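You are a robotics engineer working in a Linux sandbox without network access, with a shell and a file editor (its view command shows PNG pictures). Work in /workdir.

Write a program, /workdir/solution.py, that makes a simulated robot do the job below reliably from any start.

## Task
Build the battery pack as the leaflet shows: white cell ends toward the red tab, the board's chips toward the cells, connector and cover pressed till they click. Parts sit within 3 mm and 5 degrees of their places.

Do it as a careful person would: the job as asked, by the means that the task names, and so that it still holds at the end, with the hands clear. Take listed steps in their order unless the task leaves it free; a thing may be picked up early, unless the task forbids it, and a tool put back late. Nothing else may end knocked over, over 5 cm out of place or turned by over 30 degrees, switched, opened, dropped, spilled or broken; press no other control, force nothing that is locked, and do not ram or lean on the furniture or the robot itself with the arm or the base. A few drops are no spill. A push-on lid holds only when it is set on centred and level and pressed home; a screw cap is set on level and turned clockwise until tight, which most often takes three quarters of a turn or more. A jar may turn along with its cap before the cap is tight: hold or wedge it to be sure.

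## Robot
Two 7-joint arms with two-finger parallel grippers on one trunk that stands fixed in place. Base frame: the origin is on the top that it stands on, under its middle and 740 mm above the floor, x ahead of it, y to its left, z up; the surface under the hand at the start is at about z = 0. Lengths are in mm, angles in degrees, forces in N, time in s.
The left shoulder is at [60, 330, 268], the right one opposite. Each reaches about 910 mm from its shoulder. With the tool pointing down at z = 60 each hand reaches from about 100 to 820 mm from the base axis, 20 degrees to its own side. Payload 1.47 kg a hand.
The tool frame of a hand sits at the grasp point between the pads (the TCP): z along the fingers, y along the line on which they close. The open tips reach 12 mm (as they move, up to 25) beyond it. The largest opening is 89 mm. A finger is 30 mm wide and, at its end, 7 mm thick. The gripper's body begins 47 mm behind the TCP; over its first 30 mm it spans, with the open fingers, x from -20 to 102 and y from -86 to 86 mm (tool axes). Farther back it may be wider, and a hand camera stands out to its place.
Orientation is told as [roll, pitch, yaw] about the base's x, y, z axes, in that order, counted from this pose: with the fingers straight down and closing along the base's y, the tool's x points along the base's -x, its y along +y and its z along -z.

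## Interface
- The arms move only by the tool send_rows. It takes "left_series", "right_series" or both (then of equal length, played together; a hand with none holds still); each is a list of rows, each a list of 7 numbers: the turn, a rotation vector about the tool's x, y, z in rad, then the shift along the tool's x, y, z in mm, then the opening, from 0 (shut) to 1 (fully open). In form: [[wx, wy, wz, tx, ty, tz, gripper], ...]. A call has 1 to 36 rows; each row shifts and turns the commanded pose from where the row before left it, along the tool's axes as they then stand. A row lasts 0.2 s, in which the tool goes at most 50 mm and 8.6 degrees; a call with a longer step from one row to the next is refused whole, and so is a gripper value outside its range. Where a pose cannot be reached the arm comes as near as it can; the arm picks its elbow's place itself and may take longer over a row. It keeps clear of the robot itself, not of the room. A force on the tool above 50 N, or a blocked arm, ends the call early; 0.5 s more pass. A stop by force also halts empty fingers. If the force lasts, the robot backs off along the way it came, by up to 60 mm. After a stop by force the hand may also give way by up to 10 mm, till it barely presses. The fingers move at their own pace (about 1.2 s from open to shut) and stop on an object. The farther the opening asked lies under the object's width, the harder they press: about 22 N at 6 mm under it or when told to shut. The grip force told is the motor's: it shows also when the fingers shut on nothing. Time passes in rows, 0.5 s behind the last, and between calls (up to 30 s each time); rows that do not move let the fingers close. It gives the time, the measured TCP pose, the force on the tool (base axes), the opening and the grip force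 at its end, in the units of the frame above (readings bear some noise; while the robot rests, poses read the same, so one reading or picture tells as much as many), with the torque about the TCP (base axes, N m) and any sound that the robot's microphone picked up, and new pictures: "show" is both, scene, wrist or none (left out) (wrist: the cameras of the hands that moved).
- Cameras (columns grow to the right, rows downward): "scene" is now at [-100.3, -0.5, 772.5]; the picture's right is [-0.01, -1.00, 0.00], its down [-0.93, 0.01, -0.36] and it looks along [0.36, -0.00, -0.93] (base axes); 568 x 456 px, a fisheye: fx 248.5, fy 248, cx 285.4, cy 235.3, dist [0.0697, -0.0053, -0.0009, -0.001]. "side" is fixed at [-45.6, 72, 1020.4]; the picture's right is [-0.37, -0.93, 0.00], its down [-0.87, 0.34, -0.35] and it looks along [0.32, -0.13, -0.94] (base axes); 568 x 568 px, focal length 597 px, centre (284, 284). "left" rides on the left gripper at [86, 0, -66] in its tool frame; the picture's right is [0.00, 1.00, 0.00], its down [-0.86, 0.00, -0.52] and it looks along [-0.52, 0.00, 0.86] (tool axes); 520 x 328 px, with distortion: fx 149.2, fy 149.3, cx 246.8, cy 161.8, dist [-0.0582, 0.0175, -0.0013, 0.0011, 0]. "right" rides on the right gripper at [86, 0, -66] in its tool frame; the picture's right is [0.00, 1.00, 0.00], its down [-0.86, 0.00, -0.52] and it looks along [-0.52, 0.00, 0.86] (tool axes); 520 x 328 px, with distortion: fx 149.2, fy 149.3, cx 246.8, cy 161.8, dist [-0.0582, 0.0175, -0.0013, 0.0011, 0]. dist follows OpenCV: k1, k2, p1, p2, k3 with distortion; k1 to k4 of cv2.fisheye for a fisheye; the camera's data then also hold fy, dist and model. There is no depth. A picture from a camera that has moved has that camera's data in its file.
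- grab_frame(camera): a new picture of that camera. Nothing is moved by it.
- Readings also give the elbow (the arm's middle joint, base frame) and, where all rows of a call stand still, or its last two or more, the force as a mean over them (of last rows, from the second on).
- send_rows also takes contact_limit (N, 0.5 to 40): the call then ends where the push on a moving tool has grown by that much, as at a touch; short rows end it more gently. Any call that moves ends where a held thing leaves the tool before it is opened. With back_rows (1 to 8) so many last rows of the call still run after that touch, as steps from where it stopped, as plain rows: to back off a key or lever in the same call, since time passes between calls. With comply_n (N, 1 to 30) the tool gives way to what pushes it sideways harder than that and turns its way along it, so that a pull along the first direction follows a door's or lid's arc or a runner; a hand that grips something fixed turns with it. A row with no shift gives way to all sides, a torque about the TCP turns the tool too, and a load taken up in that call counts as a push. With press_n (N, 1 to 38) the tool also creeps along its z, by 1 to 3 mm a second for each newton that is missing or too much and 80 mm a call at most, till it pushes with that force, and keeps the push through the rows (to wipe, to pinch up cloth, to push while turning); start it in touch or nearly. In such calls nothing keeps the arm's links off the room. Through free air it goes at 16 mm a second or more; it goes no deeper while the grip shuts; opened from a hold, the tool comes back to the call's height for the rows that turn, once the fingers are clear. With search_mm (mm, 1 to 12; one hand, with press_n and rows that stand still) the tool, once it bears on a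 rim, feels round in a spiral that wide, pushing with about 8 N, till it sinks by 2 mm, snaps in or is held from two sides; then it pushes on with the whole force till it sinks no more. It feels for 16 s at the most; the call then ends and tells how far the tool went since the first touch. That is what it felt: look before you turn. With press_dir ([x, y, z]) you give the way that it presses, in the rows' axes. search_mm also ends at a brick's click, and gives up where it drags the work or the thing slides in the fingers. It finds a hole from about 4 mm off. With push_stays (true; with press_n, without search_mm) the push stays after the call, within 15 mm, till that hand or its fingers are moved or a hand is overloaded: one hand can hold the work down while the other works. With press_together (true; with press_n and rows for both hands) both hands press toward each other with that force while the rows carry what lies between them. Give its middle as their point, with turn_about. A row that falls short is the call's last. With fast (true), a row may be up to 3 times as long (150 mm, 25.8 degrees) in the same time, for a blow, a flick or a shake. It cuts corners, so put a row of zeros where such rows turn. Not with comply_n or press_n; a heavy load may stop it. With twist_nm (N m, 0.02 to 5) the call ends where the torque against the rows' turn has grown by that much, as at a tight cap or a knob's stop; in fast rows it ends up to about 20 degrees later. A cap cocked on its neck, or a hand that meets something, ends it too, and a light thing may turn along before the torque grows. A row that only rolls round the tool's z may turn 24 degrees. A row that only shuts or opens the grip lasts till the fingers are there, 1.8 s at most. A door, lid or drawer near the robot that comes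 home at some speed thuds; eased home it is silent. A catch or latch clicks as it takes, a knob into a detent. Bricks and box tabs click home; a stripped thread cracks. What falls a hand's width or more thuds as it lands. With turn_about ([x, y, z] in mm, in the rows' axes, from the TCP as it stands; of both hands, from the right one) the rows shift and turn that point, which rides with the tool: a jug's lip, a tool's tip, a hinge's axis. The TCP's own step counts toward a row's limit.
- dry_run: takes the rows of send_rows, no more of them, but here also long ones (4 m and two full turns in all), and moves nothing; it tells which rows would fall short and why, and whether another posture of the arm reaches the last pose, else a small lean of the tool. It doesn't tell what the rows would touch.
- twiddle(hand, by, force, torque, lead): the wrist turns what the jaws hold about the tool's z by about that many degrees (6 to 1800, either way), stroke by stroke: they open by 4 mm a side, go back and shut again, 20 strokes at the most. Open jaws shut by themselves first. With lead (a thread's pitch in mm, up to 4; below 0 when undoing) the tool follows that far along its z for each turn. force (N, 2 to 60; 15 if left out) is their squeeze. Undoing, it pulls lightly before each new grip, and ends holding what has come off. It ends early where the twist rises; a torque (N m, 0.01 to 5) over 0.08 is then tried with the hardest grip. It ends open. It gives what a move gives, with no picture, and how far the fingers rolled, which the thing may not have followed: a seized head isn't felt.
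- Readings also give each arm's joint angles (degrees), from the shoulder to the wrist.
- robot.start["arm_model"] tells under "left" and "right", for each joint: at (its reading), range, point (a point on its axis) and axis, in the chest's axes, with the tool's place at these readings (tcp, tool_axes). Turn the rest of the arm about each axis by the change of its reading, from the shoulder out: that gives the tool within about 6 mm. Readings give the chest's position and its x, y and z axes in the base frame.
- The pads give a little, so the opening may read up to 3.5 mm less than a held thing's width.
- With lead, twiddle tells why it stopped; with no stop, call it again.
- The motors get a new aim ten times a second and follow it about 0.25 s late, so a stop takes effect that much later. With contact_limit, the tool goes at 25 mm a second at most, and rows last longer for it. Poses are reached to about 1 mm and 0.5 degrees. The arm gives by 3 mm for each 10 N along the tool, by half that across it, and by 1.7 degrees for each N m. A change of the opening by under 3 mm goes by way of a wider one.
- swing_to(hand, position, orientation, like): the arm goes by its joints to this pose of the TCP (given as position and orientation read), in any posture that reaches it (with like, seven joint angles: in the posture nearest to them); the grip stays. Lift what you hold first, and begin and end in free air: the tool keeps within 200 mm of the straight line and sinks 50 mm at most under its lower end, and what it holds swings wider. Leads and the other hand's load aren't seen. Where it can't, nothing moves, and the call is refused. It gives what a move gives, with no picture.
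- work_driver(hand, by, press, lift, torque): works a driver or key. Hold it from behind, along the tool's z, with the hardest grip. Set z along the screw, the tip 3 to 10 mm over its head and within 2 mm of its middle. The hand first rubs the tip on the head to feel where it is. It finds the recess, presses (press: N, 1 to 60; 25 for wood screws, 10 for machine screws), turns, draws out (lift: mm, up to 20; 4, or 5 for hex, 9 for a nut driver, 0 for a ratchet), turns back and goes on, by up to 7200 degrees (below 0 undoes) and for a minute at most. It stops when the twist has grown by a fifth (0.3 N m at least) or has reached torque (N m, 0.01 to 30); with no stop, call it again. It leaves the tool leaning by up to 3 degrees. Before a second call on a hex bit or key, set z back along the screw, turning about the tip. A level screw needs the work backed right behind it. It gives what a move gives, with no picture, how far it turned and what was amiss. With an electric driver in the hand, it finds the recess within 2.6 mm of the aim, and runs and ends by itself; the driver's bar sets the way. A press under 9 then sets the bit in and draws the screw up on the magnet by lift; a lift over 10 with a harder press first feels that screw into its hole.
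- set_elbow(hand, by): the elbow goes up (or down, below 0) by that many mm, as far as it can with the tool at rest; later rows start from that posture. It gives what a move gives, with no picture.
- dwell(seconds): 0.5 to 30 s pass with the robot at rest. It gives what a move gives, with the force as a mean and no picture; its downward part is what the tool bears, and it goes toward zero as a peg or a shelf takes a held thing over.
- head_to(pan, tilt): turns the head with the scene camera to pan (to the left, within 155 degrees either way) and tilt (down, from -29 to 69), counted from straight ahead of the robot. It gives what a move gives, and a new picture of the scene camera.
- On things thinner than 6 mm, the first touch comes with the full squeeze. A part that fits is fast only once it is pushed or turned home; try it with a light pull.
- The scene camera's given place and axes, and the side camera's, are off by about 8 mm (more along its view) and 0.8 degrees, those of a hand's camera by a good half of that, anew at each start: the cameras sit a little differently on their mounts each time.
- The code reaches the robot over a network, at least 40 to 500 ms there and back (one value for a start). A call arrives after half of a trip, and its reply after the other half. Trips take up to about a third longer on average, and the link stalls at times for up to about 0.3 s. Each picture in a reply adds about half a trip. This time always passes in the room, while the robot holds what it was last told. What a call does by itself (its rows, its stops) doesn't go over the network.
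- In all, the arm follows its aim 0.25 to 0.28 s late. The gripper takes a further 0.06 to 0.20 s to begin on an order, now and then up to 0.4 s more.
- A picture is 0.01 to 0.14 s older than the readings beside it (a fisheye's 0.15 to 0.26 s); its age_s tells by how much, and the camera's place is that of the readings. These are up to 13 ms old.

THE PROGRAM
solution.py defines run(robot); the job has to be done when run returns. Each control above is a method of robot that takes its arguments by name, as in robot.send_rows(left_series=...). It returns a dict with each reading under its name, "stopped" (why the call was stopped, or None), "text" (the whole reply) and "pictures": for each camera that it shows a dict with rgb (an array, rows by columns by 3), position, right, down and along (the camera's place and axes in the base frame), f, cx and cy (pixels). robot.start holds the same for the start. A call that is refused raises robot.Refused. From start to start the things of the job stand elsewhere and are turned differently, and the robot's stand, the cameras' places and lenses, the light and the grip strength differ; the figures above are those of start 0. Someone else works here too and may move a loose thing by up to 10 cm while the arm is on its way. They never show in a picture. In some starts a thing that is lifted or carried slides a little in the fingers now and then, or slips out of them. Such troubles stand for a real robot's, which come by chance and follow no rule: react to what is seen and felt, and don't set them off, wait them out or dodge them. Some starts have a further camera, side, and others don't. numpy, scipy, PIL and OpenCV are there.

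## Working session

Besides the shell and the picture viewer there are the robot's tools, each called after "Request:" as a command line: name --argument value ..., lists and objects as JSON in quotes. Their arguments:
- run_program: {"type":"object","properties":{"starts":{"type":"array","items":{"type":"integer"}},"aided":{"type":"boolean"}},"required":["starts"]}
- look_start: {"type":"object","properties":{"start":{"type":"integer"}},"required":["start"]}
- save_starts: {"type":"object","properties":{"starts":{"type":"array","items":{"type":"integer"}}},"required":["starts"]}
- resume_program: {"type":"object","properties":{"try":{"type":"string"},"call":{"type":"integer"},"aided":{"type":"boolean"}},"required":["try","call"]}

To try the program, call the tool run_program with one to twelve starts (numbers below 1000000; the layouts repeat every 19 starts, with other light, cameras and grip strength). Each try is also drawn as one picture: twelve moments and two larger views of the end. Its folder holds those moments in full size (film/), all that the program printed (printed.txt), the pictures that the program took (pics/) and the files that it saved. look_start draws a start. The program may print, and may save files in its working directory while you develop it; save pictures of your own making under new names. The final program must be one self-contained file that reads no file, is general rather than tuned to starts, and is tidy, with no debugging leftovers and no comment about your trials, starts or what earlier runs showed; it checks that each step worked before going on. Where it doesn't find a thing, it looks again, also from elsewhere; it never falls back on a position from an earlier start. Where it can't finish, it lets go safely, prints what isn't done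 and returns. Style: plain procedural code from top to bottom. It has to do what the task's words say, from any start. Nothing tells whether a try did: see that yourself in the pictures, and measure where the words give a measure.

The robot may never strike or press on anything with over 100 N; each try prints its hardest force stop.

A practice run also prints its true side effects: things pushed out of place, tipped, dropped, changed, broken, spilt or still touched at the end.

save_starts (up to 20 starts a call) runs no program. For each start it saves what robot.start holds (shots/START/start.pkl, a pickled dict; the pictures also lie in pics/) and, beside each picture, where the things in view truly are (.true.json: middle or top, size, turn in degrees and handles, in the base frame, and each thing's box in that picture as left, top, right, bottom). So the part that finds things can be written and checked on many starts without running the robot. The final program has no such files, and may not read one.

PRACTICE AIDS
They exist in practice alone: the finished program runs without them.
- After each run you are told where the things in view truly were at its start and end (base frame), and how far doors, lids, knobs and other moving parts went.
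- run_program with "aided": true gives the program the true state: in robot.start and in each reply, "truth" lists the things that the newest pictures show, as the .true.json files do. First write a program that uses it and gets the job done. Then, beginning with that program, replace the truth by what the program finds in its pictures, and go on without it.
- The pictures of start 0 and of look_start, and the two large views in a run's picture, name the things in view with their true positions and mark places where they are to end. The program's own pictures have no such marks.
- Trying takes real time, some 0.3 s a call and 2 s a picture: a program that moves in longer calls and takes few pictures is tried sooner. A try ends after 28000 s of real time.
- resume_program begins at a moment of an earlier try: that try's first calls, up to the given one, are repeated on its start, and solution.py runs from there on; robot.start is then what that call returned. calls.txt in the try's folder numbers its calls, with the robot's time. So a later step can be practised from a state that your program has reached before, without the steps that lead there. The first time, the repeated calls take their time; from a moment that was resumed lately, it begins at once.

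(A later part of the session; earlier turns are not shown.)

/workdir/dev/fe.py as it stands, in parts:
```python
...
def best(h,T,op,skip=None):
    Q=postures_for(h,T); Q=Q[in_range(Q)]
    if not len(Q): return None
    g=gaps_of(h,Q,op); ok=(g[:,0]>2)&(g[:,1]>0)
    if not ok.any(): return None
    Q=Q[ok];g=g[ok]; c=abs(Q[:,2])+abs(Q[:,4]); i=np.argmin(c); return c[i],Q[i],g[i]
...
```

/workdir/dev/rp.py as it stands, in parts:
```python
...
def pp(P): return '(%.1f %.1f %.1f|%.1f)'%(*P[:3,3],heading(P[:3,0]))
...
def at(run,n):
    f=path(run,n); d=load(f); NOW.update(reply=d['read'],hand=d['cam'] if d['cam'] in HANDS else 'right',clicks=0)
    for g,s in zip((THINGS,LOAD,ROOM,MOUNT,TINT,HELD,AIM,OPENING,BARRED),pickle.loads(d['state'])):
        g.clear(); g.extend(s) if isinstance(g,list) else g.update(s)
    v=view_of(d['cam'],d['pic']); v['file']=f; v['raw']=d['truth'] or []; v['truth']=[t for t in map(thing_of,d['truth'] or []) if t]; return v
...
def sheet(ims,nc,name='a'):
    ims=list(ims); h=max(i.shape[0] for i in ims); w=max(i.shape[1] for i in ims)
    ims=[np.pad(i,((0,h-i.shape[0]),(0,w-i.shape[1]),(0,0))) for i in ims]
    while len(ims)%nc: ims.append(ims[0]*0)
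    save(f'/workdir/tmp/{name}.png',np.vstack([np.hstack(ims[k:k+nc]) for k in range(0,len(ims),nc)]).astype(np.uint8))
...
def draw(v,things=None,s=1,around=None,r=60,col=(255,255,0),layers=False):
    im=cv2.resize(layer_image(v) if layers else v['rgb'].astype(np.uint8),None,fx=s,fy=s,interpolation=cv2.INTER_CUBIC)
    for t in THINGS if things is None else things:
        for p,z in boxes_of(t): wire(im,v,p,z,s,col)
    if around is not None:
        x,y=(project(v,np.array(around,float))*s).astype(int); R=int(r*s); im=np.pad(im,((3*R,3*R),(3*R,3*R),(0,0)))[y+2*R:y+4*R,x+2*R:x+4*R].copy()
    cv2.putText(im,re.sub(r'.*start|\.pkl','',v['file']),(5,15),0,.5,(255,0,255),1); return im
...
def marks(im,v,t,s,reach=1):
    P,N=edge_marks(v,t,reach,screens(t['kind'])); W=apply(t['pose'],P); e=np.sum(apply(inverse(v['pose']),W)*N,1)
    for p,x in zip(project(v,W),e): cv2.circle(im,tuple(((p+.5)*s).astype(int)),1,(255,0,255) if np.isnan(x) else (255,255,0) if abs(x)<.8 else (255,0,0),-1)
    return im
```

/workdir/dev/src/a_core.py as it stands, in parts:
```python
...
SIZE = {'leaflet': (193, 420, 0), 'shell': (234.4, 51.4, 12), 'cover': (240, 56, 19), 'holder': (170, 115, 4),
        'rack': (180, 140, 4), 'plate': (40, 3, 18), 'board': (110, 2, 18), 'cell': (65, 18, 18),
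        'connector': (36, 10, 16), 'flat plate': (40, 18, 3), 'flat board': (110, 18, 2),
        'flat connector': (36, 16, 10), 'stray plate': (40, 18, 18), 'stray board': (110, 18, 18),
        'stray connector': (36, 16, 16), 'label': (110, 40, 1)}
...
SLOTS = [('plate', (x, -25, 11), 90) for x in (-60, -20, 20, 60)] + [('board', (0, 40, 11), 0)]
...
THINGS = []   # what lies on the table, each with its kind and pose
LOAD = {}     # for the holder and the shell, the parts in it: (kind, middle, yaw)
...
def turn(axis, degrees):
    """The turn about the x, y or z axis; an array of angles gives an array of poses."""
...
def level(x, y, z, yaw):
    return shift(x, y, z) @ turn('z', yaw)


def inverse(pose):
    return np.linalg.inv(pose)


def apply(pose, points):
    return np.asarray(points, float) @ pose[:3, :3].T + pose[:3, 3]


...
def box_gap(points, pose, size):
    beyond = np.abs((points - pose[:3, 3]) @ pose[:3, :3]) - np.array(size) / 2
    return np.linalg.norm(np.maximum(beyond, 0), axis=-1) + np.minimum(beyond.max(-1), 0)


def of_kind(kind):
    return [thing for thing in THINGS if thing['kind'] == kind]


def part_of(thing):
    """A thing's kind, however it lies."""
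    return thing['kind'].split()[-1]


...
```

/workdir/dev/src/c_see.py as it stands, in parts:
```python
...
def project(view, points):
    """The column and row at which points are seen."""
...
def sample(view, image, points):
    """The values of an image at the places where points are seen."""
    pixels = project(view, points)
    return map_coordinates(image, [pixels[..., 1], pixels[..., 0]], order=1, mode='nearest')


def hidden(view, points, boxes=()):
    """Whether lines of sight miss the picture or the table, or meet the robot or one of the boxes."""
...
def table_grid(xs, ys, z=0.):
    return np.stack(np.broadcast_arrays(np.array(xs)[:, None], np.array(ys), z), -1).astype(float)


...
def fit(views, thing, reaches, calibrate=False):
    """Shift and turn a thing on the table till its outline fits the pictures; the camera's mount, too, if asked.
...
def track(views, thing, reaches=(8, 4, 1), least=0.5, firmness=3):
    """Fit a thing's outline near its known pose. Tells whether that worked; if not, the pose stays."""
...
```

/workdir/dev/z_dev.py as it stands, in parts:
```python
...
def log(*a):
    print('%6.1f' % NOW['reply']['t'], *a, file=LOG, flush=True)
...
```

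```bash
cd /workdir/dev; cat z_dev.py; echo ------; cat z_truth.py; echo -----; cat rp.py; echo ----; cat chk.py; echo ---; cat mk.sh; echo ---; cat mkres.py; echo; echo ---; cat t9.py
```

```text
# ---------------------------------------------------------------- development only
import pickle, time
np.set_printoptions(linewidth=200, precision=1, suppress=True)
LOG = open('log.txt', 'w')
def log(*a):
    print('%6.1f' % NOW['reply']['t'], *a, file=LOG, flush=True)
COUNT=[0]
_view_of=view_of
def view_of(camera,picture):
    COUNT[0]+=1; r=NOW['reply']
    pickle.dump({'pic':picture,'truth':r.get('truth'),'read':{k:v for k,v in r.items() if k not in('pictures','text','truth')},'cam':camera,'held':{h:(v[0]['kind'],v[1]) for h,v in HELD.items()},
      'state':pickle.dumps(([{k:v for k,v in t.items() if k not in('views','origin')} for t in THINGS],LOAD,ROOM,MOUNT,TINT,{h:({k:v for k,v in t.items() if k not in('views','origin')},p) for h,(t,p) in HELD.items()},AIM,OPENING,BARRED))},open('%03d_%s.pkl'%(COUNT[0],camera),'wb'))
    return _view_of(camera,picture)
_call=call
def call(control,**a):
    try: r=_call(control,**a)
    except NOW['robot'].Refused as e:
        log('REFUSED',control,str(e)[:150],np.array(a.get('like',0)),posture_of(a.get('hand','left'))); raise
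    if control=='swing_to':
        d=np.abs(posture_of(a['hand'])-a['like']).max()
        if d>3 or r['stopped']: log('  swing off',d,np.array(a['like']),posture_of(a['hand']),r['stopped'])
    elif r['stopped'] and 'contact_limit' not in a: log('  STOP',r['stopped'])
    if r.get('heard'): log('  heard',r['heard'])
    return r
_move=move
def move(hand,pose,**k):
    q=posture_of(hand); d=apart(AIM[hand],pose); ok=_move(hand,pose,**k); e=apart(tool(hand),pose)
    if (e>3 and not NOW['reply']['stopped'] and 'press_n' not in k) or np.abs(posture_of(hand)-q).max()>8+d/3: log('  move err %.1f d %.0f'%(e,d),q,posture_of(hand))
    return ok
_travel=travel
def travel(hand,goal):
    try: _travel(hand,goal)
    except Setback:
        log('  no travel',hand,posture_of(hand),goal,gaps_of(hand,[posture_of(hand),goal],OPENING[hand],HELD.get(hand),posture_of(OTHER[hand])).ravel()); raise
class Setback(Exception):
    def __init__(s,m): super().__init__(m); log('SETBACK',m,'#%d'%COUNT[0])
def pp(P): return '(%.1f %.1f %.1f|%.1f)'%(*P[:3,3],heading(P[:3,0]))
_fit=fit
def fit(views,thing,reaches,calibrate=False):
    b=thing['pose']; r=_fit(views,thing,reaches,calibrate)
    log('    fit #%d'%COUNT[0],thing['kind'],pp(thing['pose']),'d',pp(inverse(b)@thing['pose']),(np.array(r[0])*100).astype(int),'%.0f'%r[1]); return r
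def wrap_log(name,show):
    f=globals()[name]
    def g(*a,**k):
        r=f(*a,**k); log(name,show(r,*a,**k)); return r
    globals()[name]=g
def pre_log(name,show):
    f=globals()[name]
    def g(*a,**k):
        log(name,show(*a,**k)); return f(*a,**k)
    globals()[name]=g
wrap_log('press',lambda r,h,f:'%g N -> z %.1f F %s'%(f,r,NOW['reply'][h+'_wrist_force']))
wrap_log('press_home',lambda r,h,s,c:'%s %.1f %s'%(s[0],*r))
wrap_log('lower',lambda r,h,p,l:'z %.1f of %.1f %s'%(tool(h)[2,3],p[2,3],bool(NOW['reply']['stopped'])))
wrap_log('search',lambda r,k:str({x:missing(x) for x in k if missing(x)})+' '+' '.join(t['kind'][:2]+'(%.0f,%.0f)'%tuple(t['pose'][:2,3]) for t in THINGS if t['kind'] in k))
wrap_log('measure_table',lambda r,v:str({k:int(x) for k,x in ROOM.items()}))
pre_log('pick',lambda w,u:'%s %s cost %.1f grip %.1f %s %s'%(w['thing']['kind'],w['hand'],w['cost'],w['grip']['cost'],pp(w['thing']['pose']),w['above']))
pre_log('set_down',lambda h,s,o:pp(s[1]))
wrap_log('fill',lambda r,s:'DONE %d %s'%(len(LOAD['shell']),s[0]))

wrap_log('inspect',lambda r,k,p:'%s %s -> %s'%(k,pp(p),[(t['kind'],pp(t['pose']),t.get('upright')) for t in THINGS[-1:] if r]))
wrap_log('lift_off',lambda r,k,p:'%s %s %s'%(k,pp(p),r))
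wrap_log('changes',lambda r,a,b,s:' '.join(pp(inverse(b['holder'])@p) for p in r))
wrap_log('marks_on',lambda r,v,p,l:'%.3f'%r)
wrap_log('meeting',lambda r,g,h,k:'%s %s %s'%(g,*r[0]))
pre_log('reach_down',lambda w:'%s %s'%(w['thing']['kind'],pp(w['thing']['pose'])))
pre_log('retrieve',lambda k:k+' '+pp(LOST[k]['pose']))
------

# ---- experiment helpers (aided)
NAMES={'plate':'contact plate','board':'protection board','connector':'connector block','cell':'battery cell','cover':'battery cover'}
def true_near(kind,point,reply=None):
    T=[o for o in (reply or NOW['reply']).get('truth') or [] if o['name']==NAMES[kind]]
    return sorted(T,key=lambda o:math.dist(o['centre'][:2],point[:2]))
def tshow(o): return str({k:v for k,v in o.items() if k not in('name','box','boxes','box_px')})[:230]
def let_drop(hand,velocity,spin=0):
    """open the fingers while the hand moves"""
    thing,pose=HELD.pop(hand); v=np.array(velocity)*.2@AIM[hand][:3,:3]; w=width(hand)
    rows=[[math.radians(spin)*.2,0,0,*v,g] for g in (0,(w+8)/89,(w+8)/89,(w+8)/89,(w+8)/89)]
    call('send_rows',**{hand+'_series':rows}); AIM[hand]=tool(hand); OPENING[hand]=w+8
    return thing
def snaps(hand,point,distances=(280,170)):
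    for d in distances:
        q=lookout(hand,point[:2],d)
        if q is not None:
            with contextlib.suppress(Setback): travel(hand,q); look(hand)
-----
"""replay helpers: restore the program's state at a logged picture"""
import sys,glob,re,time,os,pickle; sys.path.insert(0,'/workdir/dev')
from cam import load,save
from layouts import truth as truth0
D='/workdir/dev/'
exec(compile(''.join(open(f).read() for f in sorted(glob.glob(D+'src/*.py'))),'sol','exec'),globals())
np.set_printoptions(linewidth=200,precision=1,suppress=True)
KIND={'battery shell':'shell','battery cell':'cell','battery cover':'cover','connector block':'connector','contact plate':'plate','protection board':'board','slotted plate holder':'holder','ribbed cell holder':'rack'}
def thing_of(o):
    k=KIND.get(o['name'])
    if not k: return None
    P=level(*o['centre'],o['yaw'])
    if k=='shell': P=P@shift(-8.5,-11.2,0)
    if k=='plate' and o['size'][0]<o['size'][1]: P=P@turn('z',90)
    if k in('holder','rack'): P=at_height(P,2)
    return {'kind':k,'pose':P}
def pp(P): return '(%.1f %.1f %.1f|%.1f)'%(*P[:3,3],heading(P[:3,0]))
def path(run,n): return glob.glob(f'/workdir/runs/{run}*/{n:03d}_*.pkl')[0]
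def at(run,n):
    f=path(run,n); d=load(f); NOW.update(reply=d['read'],hand=d['cam'] if d['cam'] in HANDS else 'right',clicks=0)
    for g,s in zip((THINGS,LOAD,ROOM,MOUNT,TINT,HELD,AIM,OPENING,BARRED),pickle.loads(d['state'])):
        g.clear(); g.extend(s) if isinstance(g,list) else g.update(s)
    v=view_of(d['cam'],d['pic']); v['file']=f; v['raw']=d['truth'] or []; v['truth']=[t for t in map(thing_of,d['truth'] or []) if t]; return v
def layout(s): return [t for t in map(thing_of,truth0(s%19)) if t]
COL={'table':(90,130,200),'green':(0,220,0),'red':(255,0,0),'navy':(0,0,255),'pale':(255,255,200),'dark':(0,0,0)}
def layer_image(v): return np.clip(sum(v['layers'][k][...,None]*np.array(c) for k,c in COL.items()),0,255).astype(np.uint8)
def sheet(ims,nc,name='a'):
    ims=list(ims); h=max(i.shape[0] for i in ims); w=max(i.shape[1] for i in ims)
    ims=[np.pad(i,((0,h-i.shape[0]),(0,w-i.shape[1]),(0,0))) for i in ims]
    while len(ims)%nc: ims.append(ims[0]*0)
    save(f'/workdir/tmp/{name}.png',np.vstack([np.hstack(ims[k:k+nc]) for k in range(0,len(ims),nc)]).astype(np.uint8))
def wire(im,v,pose,size,s,col):
    C=box_corners(pose,size)
    for a,b in itertools.combinations(range(8),2):
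        if bin(a^b).count('1')==1:
            L=np.linspace(C[a],C[b],12)
            if apply(inverse(v['pose']),L)[:,2].min()>5: cv2.polylines(im,[((project(v,L)+.5)*s*8-4).astype(np.int32)],False,col,1,cv2.LINE_AA,3)
def draw(v,things=None,s=1,around=None,r=60,col=(255,255,0),layers=False):
    im=cv2.resize(layer_image(v) if layers else v['rgb'].astype(np.uint8),None,fx=s,fy=s,interpolation=cv2.INTER_CUBIC)
    for t in THINGS if things is None else things:
        for p,z in boxes_of(t): wire(im,v,p,z,s,col)
    if around is not None:
        x,y=(project(v,np.array(around,float))*s).astype(int); R=int(r*s); im=np.pad(im,((3*R,3*R),(3*R,3*R),(0,0)))[y+2*R:y+4*R,x+2*R:x+4*R].copy()
    cv2.putText(im,re.sub(r'.*start|\.pkl','',v['file']),(5,15),0,.5,(255,0,255),1); return im
STARTS=tuple(int(re.search(r"\d+",os.path.basename(f))[0]) for f in sorted(glob.glob("/workdir/tmp/mount*.pkl")))
def files(s,tag='*',run='012'): return sorted(glob.glob(f'/workdir/runs/{run}_start{s}/[0-9][0-9][0-9]_{tag}.pkl'))
def old_world(s):
    THINGS.clear(); MOUNT.clear(); TINT.clear(); HELD.clear(); LOAD.update(holder=list(SLOTS),shell=[]); OPENING.update(left=88,right=88)
    ROOM.update(right=-560,left=560,back=-50,front=700); MOUNT.update(load(f'/workdir/tmp/mount{s}.pkl')[0])
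def old(f):
    d=load(f); NOW['reply']=d['read']; HELD.clear()
    for h,(k,P) in d['held'].items(): HELD[h]=({'kind':k},P)
    v=view_of(d['cam'],d['pic']); v['truth']=[t for t in map(thing_of,d['truth']) if t]; v['file']=f; return v
def leaflet_of(s):
    o=[o for T in [truth0(s%19)]+[load(f)['truth'] for f in files(s)[:8]] for o in T if o['name']=='leaflet'][0]; return level(*o['centre'][:2],0,wrap(o['yaw']+90+90)%180-90)@shift(-96,0,0)
def marks(im,v,t,s,reach=1):
    P,N=edge_marks(v,t,reach,screens(t['kind'])); W=apply(t['pose'],P); e=np.sum(apply(inverse(v['pose']),W)*N,1)
    for p,x in zip(project(v,W),e): cv2.circle(im,tuple(((p+.5)*s).astype(int)),1,(255,0,255) if np.isnan(x) else (255,255,0) if abs(x)<.8 else (255,0,0),-1)
    return im
----
"""judge the tries of a run from the logs (the tool's reply holds the true end state)"""
import sys,glob,re
for f in sorted(glob.glob(f'/workdir/runs/{sys.argv[1]}*/log.txt'),key=lambda f:int(re.search(r'start(\d+)',f)[1])):
    s=int(re.search(r'start(\d+)',f)[1]); L=open(f).read()
    print(f'{s}(L{s%19}) done {len(re.findall("fill DONE",L))} setbacks {L.count("SETBACK")} t {L.strip().splitlines()[-1].split()[0]}',open(f.replace('log.txt','printed.txt')).read()[-100:].strip(),end=' | ')
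print()
---
#!/bin/bash
cd /workdir/dev; cat "$@" > ../solution.py; python3 -m pyflakes ../solution.py 2>/dev/null | grep -v redefinition | head
---
"""mkres.py run n -> z_res.py restoring the state at picture n; prints the call number"""
import sys,glob,base64,pickle; from cam import load
d=load(glob.glob(f'/workdir/runs/{sys.argv[1]}/{int(sys.argv[2]):03d}_*.pkl')[0]); t=d['read']['t']
open('z_res.py','w').write('''
import base64
def restore(robot):
    NOW.update(robot=robot, reply=robot.start, hand=%r, clicks=0)
    for g,s in zip((THINGS,LOAD,ROOM,MOUNT,TINT,HELD,AIM,OPENING,BARRED),pickle.loads(base64.b64decode(%r))):
        g.clear(); g.extend(s) if isinstance(g,list) else g.update(s)
'''%(d['cam'],base64.b64encode(d['state'])))
print([l.split()[0] for l in open(f'/workdir/runs/{sys.argv[1]}/calls.txt') if abs(float(l.split()[1])-t)<.11],t)

---
from rp import *
NAMES={'plate':'contact plate','board':'protection board','connector':'connector block'}
def loose(v,kind):
    return [o for o in v['raw'] if o['name']==NAMES[kind] and o['foot_top_z'][0]<1]
for run,kind,ns in (('021_start106','plate',(8,9,10,16,17,18)),('023_start106','plate',(3,4,5,6,12,13,14,15)),('023_start106','board',(21,22,23,24))):
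  for n in ns:
    v=at(run,n); T=loose(v,kind)
    if not T: continue
    THINGS[:]=[t for t in THINGS if part_of(t)!=kind]; c=np.array(T[0]['centre'][:2]); o=f'{n} z{v["pose"][2,3]:.0f} T'+' '.join('(%.0f %.0f %.0f|%.0f)'%(*x['centre'],x['yaw']+90*(kind=='plate')) for x in T)
    o+=' stray '+' '.join('%.2f%s'%(s,pp(p)) for s,p,_ in matches(v,'stray '+kind,c,250,screens('stray '+kind)))
    print(o)
    if v['pose'][2,3]<200:
      for st in ('flat '+kind,kind):
        for t,f in sightings(v,st,c,30):
            sh,h=fit([v],dict(t),(2,1)); print('      ',st,f,pp(t['pose']),'%.2f %.0f'%(sh[0],h), [round(marks_on(v,t['pose']@shift(0,y,1),90),2) for y in(3,-3)] if st=='flat board' else '')
for run,a,b in (('021_start106',2,3),('021_start106',11,12),('022_start106',2,3),('022_start106',5,6),('022_start106',9,10),('022_start106',13,14)):
    A=at(run,a); L0=list(LOAD['holder']); B=at(run,b); A['holder']=B['holder']=H=of_kind('holder')[0]['pose']; slot=[s for s in L0 if s not in LOAD['holder']][0]
    old=[o['centre'] for o in A['raw'] if 'plate' in o['name']]; T=[o for o in B['raw'] if o['name']=='contact plate' and min(math.dist(o['centre'],c) for c in old)>2]
    print(slot[1],[(apply(inverse(H),o['centre']).round(),o['tilt']) for o in T],[pp(inverse(H)@p) for p in changes(A,B,slot)])
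```

```bash
cd /workdir/dev; export OMP_NUM_THREADS=1; cat t7.py; echo ----; cat ex12.py; echo ----; cat ex13.py; echo ----; python3 t9.py; ls /workdir/runs | tail -30; nproc
```

```text
from rp import *
def at2(run,n):
    f=path(run,n); d=load(f); NOW.update(reply=d['read'],hand=d['cam'],clicks=0)
    for g,s in zip((THINGS,LOAD,ROOM,MOUNT,TINT,HELD,AIM,OPENING,BARRED),pickle.loads(d['state'])):
        g.clear(); g.extend(s) if isinstance(g,list) else g.update(s)
    v=view_of(d['cam'],d['pic']); v['file']=f; v['raw']=d['truth']; return v
ims=[]
for run,a,b in (('021_start106',2,3),('021_start106',11,12),('021_start106',19,20),('022_start106',2,3),('022_start106',5,6),('022_start106',9,10),('022_start106',13,14),('017_start90',33,34)):
    A=at2(run,a); B=at2(run,b); H=of_kind('holder')[0]['pose']
    pts=apply(H,table_grid(np.arange(-100,101),np.arange(-75,76),5))
    I=[np.stack([sample(v,cv2.GaussianBlur(v['rgb'][...,c],(0,0),.7),pts) for c in range(3)],-1) for v in (A,B)]
    D=np.log(I[1]+8)-np.log(I[0]+8); D-=np.median(D,(0,1))
    im=np.hstack([I[0],I[1],np.clip(128+D*500,0,255)]); ims.append(cv2.resize(im,None,fx=1.7,fy=1.7))
sheet(ims,2)
----

def loose_one(kind,point):
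    homes=[apply(the(f)['pose'],p[1]) for f in('holder','shell') for p in LOAD[f]]
    T=[o for o in true_near(kind,point) if min([math.dist(o['centre'],h) for h in homes],default=99)>5]
    return T[0] if T else None
def as_flat(kind,o):
    yaw=o['yaw']+(90 if o['size'][0]<o['size'][1] else 0)
    return {'kind':'flat '+kind,'pose':level(*o['centre'],yaw),'rough':False}
def drag(hand,thing,goal):
    set_opening(hand,0); P=level(*thing['pose'][:2,3],tip_reach(0)+4,heading(goal))@DOWN
    if P[:3,0]@AIM[hand][:3,0]<0: P=P@turn('z',180)
    travel(hand,approach(hand,shift(z=20)@P,0)[1])
    line_up(hand,shift(z=16)@P); lower(hand,P,3); log('touch',tool(hand)[2,3]-tip_reach(0)); press(hand,4); log('pressed',tool(hand)[2,3]-tip_reach(0))
    n=int(np.linalg.norm(goal)/25+.99)
    for k in range(n):
        AIM[hand]=at_height(AIM[hand],tool(hand)[2,3]); move(hand,shift(*goal/n)@AIM[hand],step=1.5,press_n=5); log('dragged',pp(tool(hand)@shift(z=tip_reach(0))),NOW['reply'][hand+'_wrist_force'],NOW['reply']['stopped'])
    AIM[hand]=tool(hand); rise(hand,HOVER); look(hand); return hand
def run(robot):
    restore(robot); rng=np.random.default_rng(3)
    for i,seat in enumerate(SEATS[:5]):
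      try:
        kind=seat[0]
        if HELD: put_away(next(iter(HELD)))
        while not HELD: fetch(seat)
        hand=next(iter(HELD)); q=posture_of(hand); P=AIM[hand]; place=P[:3,3]; H=the('holder')['pose']
        d=(H[:3,0]*(-14,-4,1,14,0)[i]+H[:3,1]*(0,3,0,-4,-14)[i]); side=np.sign(d@P[:3,1])
        move(hand,shift(*d)@at_height(P,60)@turn('x',-side*(25,12,12,25,25)[i])); let_drop(hand,(0,0,0),0); move(hand,P); set_opening(hand,16); look(hand); log('REF/after',COUNT[0])
        o=loose_one(kind,place); log('TRUE',tshow(o),apply(inverse(H),o['centre']))
        th=as_flat(kind,o)
        for k in range(2):
          if o['foot_top_z'][1]>4.5:
            d=-H[:3,1]*(apply(inverse(H),o['centre'])[1]+57+40) if kind=='plate' else -H[:3,0]*160
            hand=drag(hand,th,d); o=loose_one(kind,tool(hand)[:3,3]); log('TRUE',tshow(o)); th=as_flat(kind,o)
            log('holder',[x['centre'] for x in NOW['reply']['truth'] if 'slotted' in x['name']],pp(H))
        if o['foot_top_z'][1]>4.5: log('not flat'); continue
        snaps(hand,o['centre'])
        THINGS.append(th); w=pick_ways([th],fitting_grips(th['kind']))[0]; hand=w['hand']; use(hand); set_opening(hand,w['grip']['opening']); travel(hand,w['above']); look(hand)
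        pose=th['pose']@w['grip']['pose']; line_up(hand,shift(z=21)@pose); log('low',lower(hand,pose,6))
        grip_and_lift(hand,th,inverse(w['grip']['pose'])); log('width',width(hand)); look(hand)
        hand_over(hand,turn('x',90 if kind=='board' or (HELD[hand][1]@turn('x',90))[0,2]<0 else -90)); hand=NOW['hand']; look(hand); log('handed',hand,width(hand),HELD[hand][0]['kind'])
        o=loose_one(kind,tool(hand)[:3,3]); log('TRUE in hand',o and apply(inverse(tool(hand)),o['centre']),HELD[hand][1][:3,3])
        persist(fill,seat)
      except Exception as e:
        import traceback; log('EXC',traceback.format_exc()[-400:])
        for h in HANDS: rise(h,HOVER)
        if HELD: break
----

def loose_one(kind,point):
    homes=[apply(the(f)['pose'],p[1]) for f in('holder','shell') for p in LOAD[f]]
    T=[o for o in true_near(kind,point) if min([math.dist(o['centre'],h) for h in homes],default=99)>5]
    return T[0] if T else None
def as_flat(kind,o):
    yaw=o['yaw']+(90 if o['size'][0]<o['size'][1] else 0)
    return {'kind':'flat '+kind,'pose':level(*o['centre'],yaw),'rough':False}
def run(robot):
    restore(robot); rng=np.random.default_rng(3)
    for i,seat in [(0,SEATS[0]),(1,SEATS[1]),(4,SEATS[4])]:
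      try:
        kind=seat[0]
        if HELD: put_away(next(iter(HELD)))
        while not HELD: fetch(seat)
        hand=next(iter(HELD)); q=posture_of(hand); P=AIM[hand]; place=P[:3,3]; H=the('holder')['pose']
        th=dict(HELD[hand][0],pose=level(330,(-200,100,-150,200,-50)[i],9,(30,100,-20,60,10)[i])); spot=spot_way(hand,th,inverse(HELD[hand][1]),16,45); travel(hand,spot[0]); place=spot[1][:3,3]
        move(hand,shift(z=4)@spot[1]); let_go(hand,30); move(hand,shift(z=1)@spot[1]@shift(y=(1,-1)[i%2]*30),step=4); rise(hand,HOVER); look(hand)
        o=loose_one(kind,place); log('TRUE',tshow(o)); th=as_flat(kind,o)
        if o['foot_top_z'][1]>4.5: log('not flat'); continue
        snaps(hand,o['centre'])
        THINGS.append(th); w=pick_ways([th],fitting_grips(th['kind']))[0]; hand=w['hand']; use(hand); set_opening(hand,w['grip']['opening']); travel(hand,w['above']); look(hand)
        pose=th['pose']@w['grip']['pose']; line_up(hand,shift(z=21)@pose); log('low',lower(hand,pose,6))
        grip_and_lift(hand,th,inverse(w['grip']['pose'])); log('width',width(hand)); look(hand)
        hand_over(hand,turn('x',90 if kind=='board' or (HELD[hand][1]@turn('x',90))[0,2]<0 else -90)); hand=NOW['hand']; look(hand); log('handed',hand,width(hand),HELD[hand][0]['kind'])
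        o=loose_one(kind,tool(hand)[:3,3]); log('TRUE in hand',o and apply(inverse(tool(hand)),o['centre']),HELD[hand][1][:3,3])
        persist(fill,seat)
      except Exception as e:
        import traceback; log('EXC',traceback.format_exc()[-400:])
        for h in HANDS: rise(h,HOVER)
        if HELD: break
----
8 z148 T(365 -86 9|28) (334 -464 8|139) stray 0.57(361.0 -88.0 9.0|24.0) 0.38(471.0 -164.0 9.0|0.0) 0.38(385.0 -168.0 9.0|84.0)
9 z263 T(365 -86 9|28) (334 -464 8|139) stray 0.71(365.0 -88.0 9.0|24.0) 0.52(205.0 -64.0 9.0|168.0) 0.48(539.0 -336.0 9.0|120.0)
10 z160 T(365 -86 9|28) (334 -464 8|139) stray 0.67(365.0 -88.0 9.0|24.0) 0.51(207.0 -64.0 9.0|180.0) 0.48(539.0 -336.0 9.0|120.0)
       plate False (365.0 -88.0 9.0|24.0) 0.36 3 
16 z147 T(345 -82 2|208) (365 -86 9|28) (334 -464 8|139) stray 0.82(351.0 -82.0 9.0|12.0) 0.38(385.0 -168.0 9.0|84.0) 0.38(471.0 -164.0 9.0|0.0)
       flat plate True (343.9 -83.0 1.5|28.7) 0.77 18 
       plate False (355.0 -82.0 9.0|0.0) 0.31 1 
17 z263 T(345 -82 2|208) (365 -86 9|28) (334 -464 8|139) stray 0.94(349.0 -84.0 9.0|24.0) 0.52(205.0 -64.0 9.0|168.0) 0.47(249.0 -8.0 9.0|72.0)
18 z160 T(345 -82 2|208) (365 -86 9|28) (334 -464 8|139) stray 0.91(349.0 -82.0 9.0|24.0) 0.51(209.0 -64.0 9.0|180.0) 0.44(385.0 -168.0 9.0|84.0)
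       flat plate True (344.3 -82.3 1.5|28.7) 0.98 24 
       plate False (345.0 -78.0 9.0|36.0) 0.21 0 
3 z147 T(306 -208 2|210) stray 0.89(310.0 -208.0 9.0|36.0) 0.50(210.0 -70.0 9.0|168.0) 0.44(380.0 -198.0 9.0|84.0)
       flat plate True (305.7 -208.4 1.5|30.4) 1.00 19 
       plate False (310.0 -208.0 9.0|36.0) 0.00 0 
4 z264 T(306 -208 2|210) stray 0.97(308.0 -206.0 9.0|36.0) 0.51(204.0 -66.0 9.0|168.0) 0.47(136.0 -170.0 9.0|168.0)
5 z160 T(306 -208 2|210) stray 0.96(308.0 -206.0 9.0|24.0) 0.47(208.0 -70.0 9.0|156.0) 0.45(128.0 -168.0 9.0|168.0)
       flat plate True (305.7 -208.6 1.5|30.5) 1.00 23 
       plate False (308.0 -208.0 9.0|36.0) 0.00 0 
6 z147 T(306 -208 2|210) stray 0.98(308.0 -212.0 9.0|36.0) 0.43(386.0 -164.0 9.0|84.0) 0.43(382.0 -200.0 9.0|84.0)
       flat plate True (306.0 -208.5 1.5|31.1) 0.99 26 
       plate False (308.0 -212.0 9.0|36.0) 0.48 10 
12 z146 T(351 -22 2|100) stray 0.88(349.0 -18.0 9.0|96.0) 0.49(249.0 -4.0 9.0|84.0) 0.48(205.0 -60.0 9.0|180.0)
       flat plate True (351.6 -22.3 1.5|100.5) 0.99 17 
       plate False (349.0 -18.0 9.0|84.0) 0.29 2 
13 z263 T(351 -22 2|100) stray 0.98(351.0 -20.0 9.0|96.0) 0.50(203.0 -62.0 9.0|0.0) 0.49(249.0 -4.0 9.0|84.0)
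14 z160 T(351 -22 2|100) stray 0.96(351.0 -20.0 9.0|96.0) 0.49(207.0 -62.0 9.0|180.0) 0.48(249.0 -6.0 9.0|84.0)
       flat plate True (351.4 -21.9 1.5|100.0) 1.00 22 
       plate False (351.0 -20.0 9.0|108.0) 0.00 0 
15 z146 T(351 -22 2|100) stray 0.96(355.0 -20.0 9.0|96.0) 0.48(213.0 -62.0 9.0|180.0) 0.42(377.0 -216.0 9.0|84.0)
       flat plate True (351.0 -21.6 1.5|100.1) 0.95 28 
       plate False (355.0 -20.0 9.0|108.0) 0.41 13 
21 z145 T(351 -54 1|55) stray 0.58(349.0 -58.0 9.0|52.0) 0.32(347.0 30.0 9.0|56.0)
       flat board True (351.3 -54.0 1.0|54.7) 1.00 17 [np.float32(0.32), np.float32(0.04)]
22 z263 T(351 -54 1|55) stray 0.31(355.0 -44.0 9.0|52.0)
23 z159 T(351 -54 1|55) stray 0.70(355.0 -58.0 9.0|60.0) 0.44(383.0 -4.0 9.0|64.0) 0.34(377.0 16.0 9.0|88.0)
       flat board True (351.6 -54.2 1.0|54.9) 0.77 18 [np.float32(0.33), np.float32(0.08)]
       board True (358.4 -58.3 9.0|54.9) 0.55 12 
24 z147 T(351 -54 1|55) stray 0.53(353.0 -46.0 9.0|52.0) 0.32(307.0 -60.0 9.0|56.0) 0.32(363.0 -96.0 9.0|56.0)
       flat board True (351.3 -54.1 1.0|54.7) 0.95 20 [np.float32(0.28), np.float32(0.04)]
(60, -25, 11) [(array([ 69., -25.,   7.]), 115)] ['(74.6 -19.2 0.0|84.4)', '(22.5 -27.8 0.0|91.5)', '(44.6 42.3 0.0|178.3)']
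(-20, -25, 11) [(array([-16., -27.,  10.]), 90)] ['(-5.2 -19.7 0.0|86.3)', '(-5.6 42.8 0.0|176.2)']
(60, -25, 11) [(array([ 25., -25.,  11.]), 25)] ['(72.8 -15.6 0.0|84.4)', '(10.8 43.4 0.0|-179.6)', '(23.9 -24.3 0.0|86.4)', '(54.3 -22.5 0.0|90.0)']
(-60, -25, 11) [(array([-72., -21.,  11.]), 0)] ['(-59.0 -15.8 0.0|153.2)', '(31.2 41.2 0.0|-177.0)', '(-40.3 39.5 0.0|174.2)']
(-20, -25, 11) [(array([-10., -25.,  11.]), 0)] ['(1.7 -19.1 0.0|119.7)', '(-76.3 -32.0 0.0|106.4)', '(-55.1 -16.3 0.0|-147.5)', '(-54.9 -35.9 0.0|136.1)']
(20, -25, 11) [(array([ 48., -31.,   7.]), 67)] ['(51.0 -22.2 0.0|98.0)', '(29.7 -16.1 0.0|85.5)', '(7.6 -22.0 0.0|101.8)', '(49.2 39.4 0.0|-172.7)']
015_start22
016_start59
016_start60
016_start61
016_start63
016_start67
016_start70
017_start103
017_start76
017_start77
017_start81
017_start83
017_start87
017_start88
017_start89
017_start90
017_start91
017_start93
017_start94
018_start27
019_start102
019_start106
019_start108
019_start96
020_start102
021_start106
022_start106
023_start106
024_start106
025_start106
1
```

```bash
cd /workdir/dev; export OMP_NUM_THREADS=1; python3 t7.py; python3 -c "
from PIL import Image; print(Image.open('/workdir/tmp/a.png').size)"
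```

```text
(1540, 1368)
```

View /workdir/tmp/a.png

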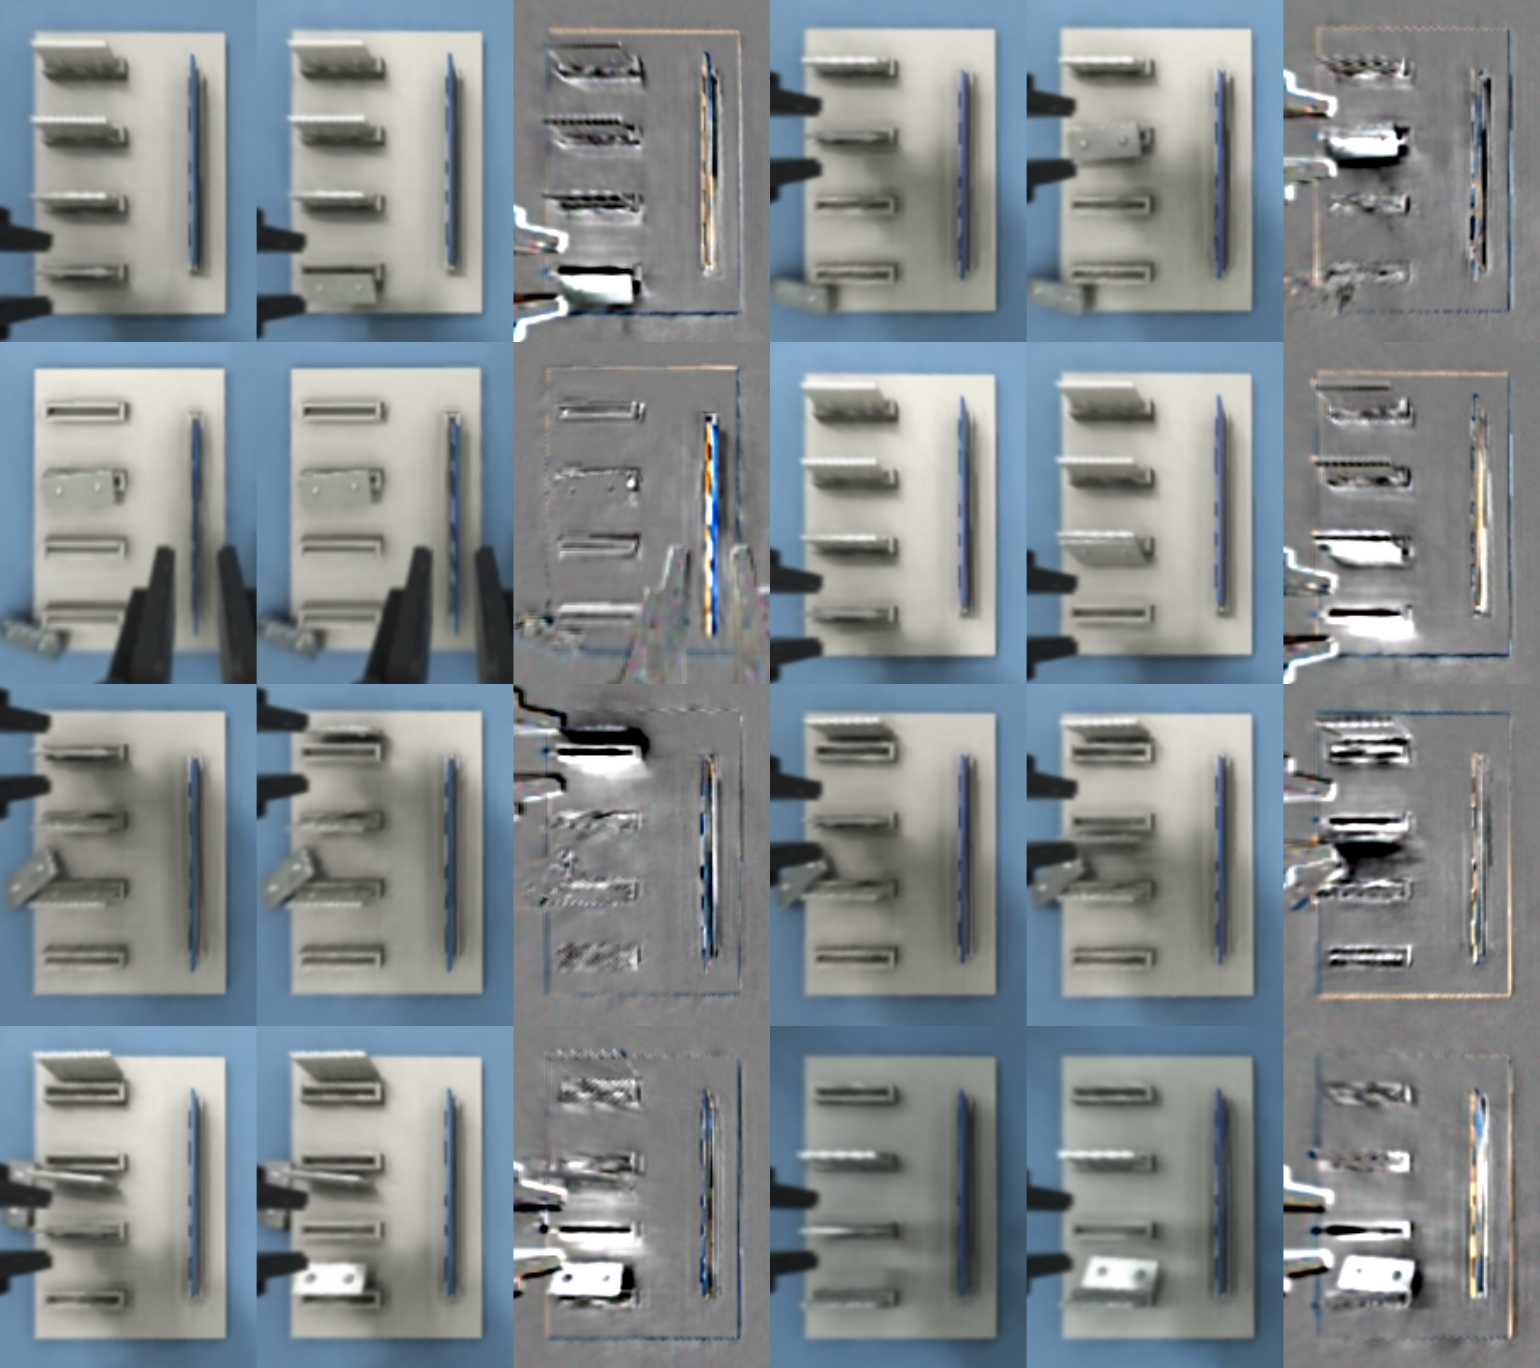

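```bash
cd /workdir/dev; export OMP_NUM_THREADS=1; cat > t10.py <<'E'
from rp import *
ims=[]
for run,n in (('021_start106',8),('021_start106',9),('021_start106',10),('021_start106',18)):
    v=at(run,n); THINGS[:]=[t for t in THINGS if part_of(t)!='plate']
    t={'kind':'plate','pose':level(365,-86,9,28)}
    T=[o for o in v['raw'] if o['name']=='contact plate' and math.dist(o['centre'][:2],(365,-86))<3][0]; t['pose']=level(*T['centre'],T['yaw']+90)
    s=8
    for lay in (False,True):
        im=draw(v,[],s=s,layers=lay); 
        if not lay: marks(im,v,t,s,2)
        x,y=(project(v,t['pose'][:3,3])*s).astype(int); R=190
        ims.append(np.pad(im,((R,R),(R,R),(0,0)))[y:y+2*R,x:x+2*R])
    tt=dict(t); print(n,fit([v],tt,(2,1)),pp(tt['pose']),apply(inverse(t['pose']),v['pose'][:3,3]))
sheet(ims,4)
E
python3 t10.py
```

```text
8 ([np.float64(0.6779661016949152)], np.float64(0.1712627645070528)) (363.4 -86.7 9.0|26.7) [ 82.5 -14.8 138.6]
9 ([np.float64(0.8674698795180723)], np.float64(5.809464248588091)) (364.9 -88.0 9.0|26.3) [ 89.5  35.6 253.7]
10 ([np.float64(0.46987951807228917)], np.float64(2.5794983439766694)) (365.7 -86.6 9.0|28.5) [ 53.7  24.8 150.7]
18 ([np.float64(0.5802469135802469)], np.float64(2.4808612589562955)) (364.6 -87.4 9.0|28.8) [ 54.2  25.2 150.6]
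```

View /workdir/tmp/a.png

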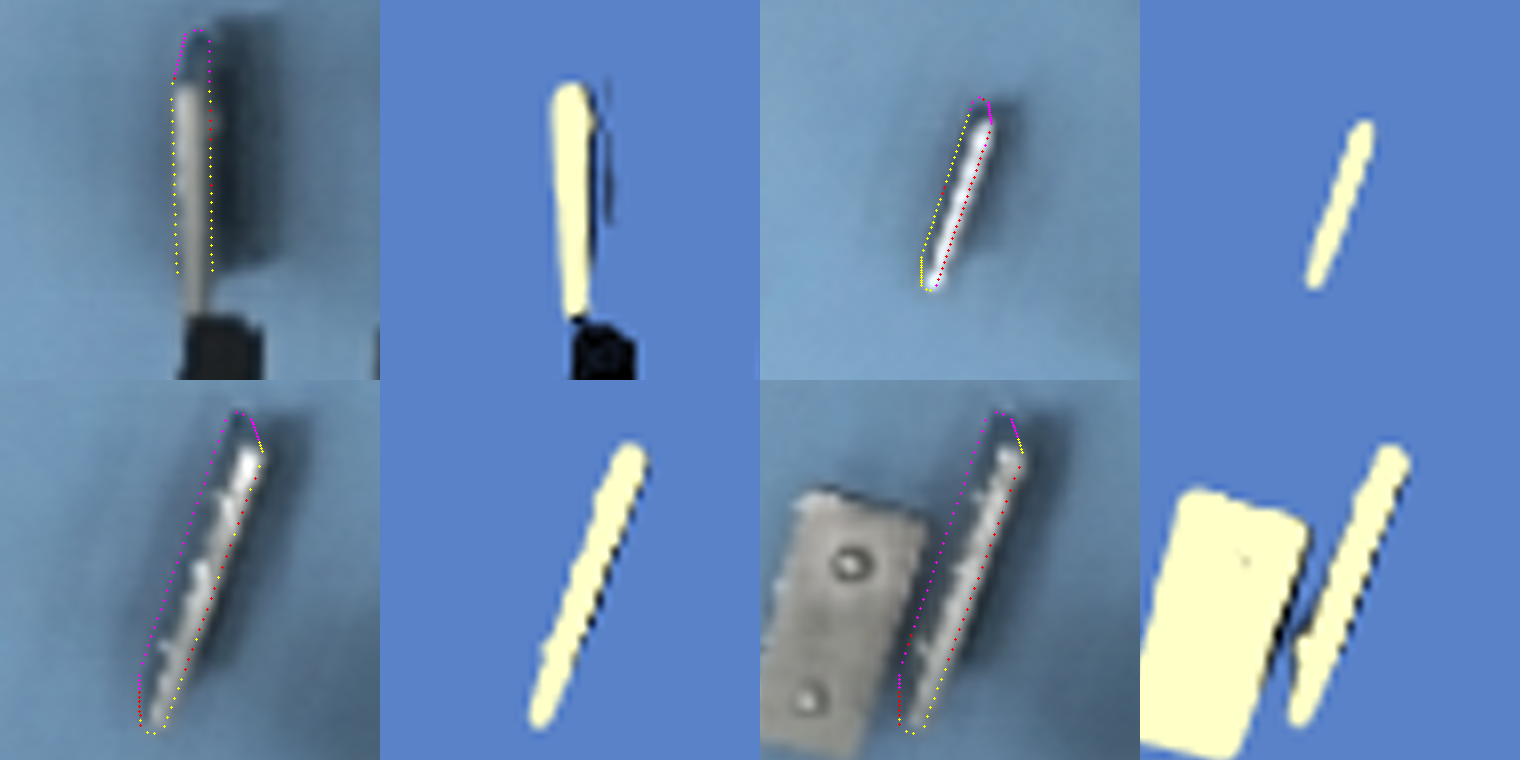

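```bash
cd /workdir/dev; export OMP_NUM_THREADS=1; cat > t11.py <<'E'
from rp import *
def new_edges(before, after, slot):
    grid = table_grid(range(-125, 126), range(-100, 101), 9)
    boxes = [(level(*middle, yaw), np.add(SIZE[part], 3)) for part, middle, yaw in (slot, *LOAD['holder'])]
    slopes, seen = [], True
    for view in (before, after):
        points = apply(view['holder'], grid)
        light = cv2.GaussianBlur(np.log(sample(view, view['rgb'].mean(-1), points) + 8), (0, 0), 0.7)
        slopes.append(np.hypot(*np.gradient(light)))
        seen &= ~hidden(view, points, [(view['holder'] @ pose, size) for pose, size in boxes])
    return grid,np.clip((slopes[1] - cv2.dilate(slopes[0], np.ones((3, 3)))-0.008)/0.02, 0, 1)*seen, seen
def find(grid,N):
    off=np.arange(-24,25); pts=table_grid(off,off); best=[]
    for w in (3,11,18):
        for yaw in range(0,180,6):
            g=box_gap(pts,turn('z',yaw),(40,w,99)); k=np.clip(1.5-np.abs(g),0,1)+0.25*(g<0); k=(k/k.sum()**.7).astype(np.float32)
            S=cv2.filter2D(N.astype(np.float32),-1,k); i,j=np.unravel_index(S.argmax(),S.shape); best.append((S[i,j],*grid[i,j,:2],yaw,w))
    return sorted(best)[::-1]
ims=[]
for run,a,b in (('021_start106',2,3),('021_start106',11,12),('021_start106',19,20),('022_start106',2,3),('022_start106',5,6),('022_start106',9,10),('022_start106',13,14),('017_start90',33,34)):
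    A=at(run,a); L0=list(LOAD['holder']); A['holder']=of_kind('holder')[0]['pose']; B=at(run,b); B['holder']=H=of_kind('holder')[0]['pose']; slot=([s for s in L0 if s not in LOAD['holder']]+[SLOTS[2]])[0]
    for v in (A,B):
        t=dict(of_kind('holder')[0]); track([v],t); v['holder']=t['pose']
    old_=[o['centre'] for o in A['raw'] if 'plate' in o['name']]; T=[o for o in B['raw'] if o['name']=='contact plate' and min(math.dist(o['centre'],c) for c in old_)>2]
    grid,N,seen=new_edges(A,B,slot); f=find(grid,N)
    print(slot[1],[(apply(inverse(H),o['centre']).round(),o['tilt']) for o in T],np.array(f[0]))
    I=np.stack([sample(B,B['rgb'][...,c],apply(B['holder'],grid)) for c in range(3)],-1)
    J=np.stack([N*255,N*255,N*200+55*~seen],-1); im=cv2.resize(np.hstack([I,J]),None,fx=1.8,fy=1.8,interpolation=cv2.INTER_NEAREST).astype(np.uint8).copy()
    _,x,y,yaw,w=f[0]; C=apply(level(x,y,0,yaw),[(20,w/2,0),(-20,w/2,0),(-20,-w/2,0),(20,-w/2,0)]); cv2.polylines(im,[((C[:,1::-1]+(100.5,125.5))*1.8).astype(np.int32)],True,(255,0,0),1)
    ims.append(im[40:-40])
sheet(ims,2)
E
python3 t11.py
```

```text
(60, -25, 11) [(array([ 69., -25.,   7.]), 115)] [  2. -12.  44.   0.   3.]
(-20, -25, 11) [(array([-16., -27.,  10.]), 90)] [  3.9  -6.  -15.  102.    3. ]
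(0, 40, 11) [] [  2.2  12.  -19.   90.    3. ]
(60, -25, 11) [(array([ 25., -25.,  11.]), 25)] [ 1.4 52.  58.   0.   3. ]
(-60, -25, 11) [(array([-72., -21.,  11.]), 0)] [  4.8 -71.  -15.   90.    3. ]
(-20, -25, 11) [(array([-10., -25.,  11.]), 0)] [  3.4  -6.  -15.   90.    3. ]
(20, -25, 11) [(array([ 48., -31.,   7.]), 67)] [  3.4  48.  -22.   90.   18. ]
(20, -25, 11) [] [  4.2  41.  -16.   84.   11. ]
```

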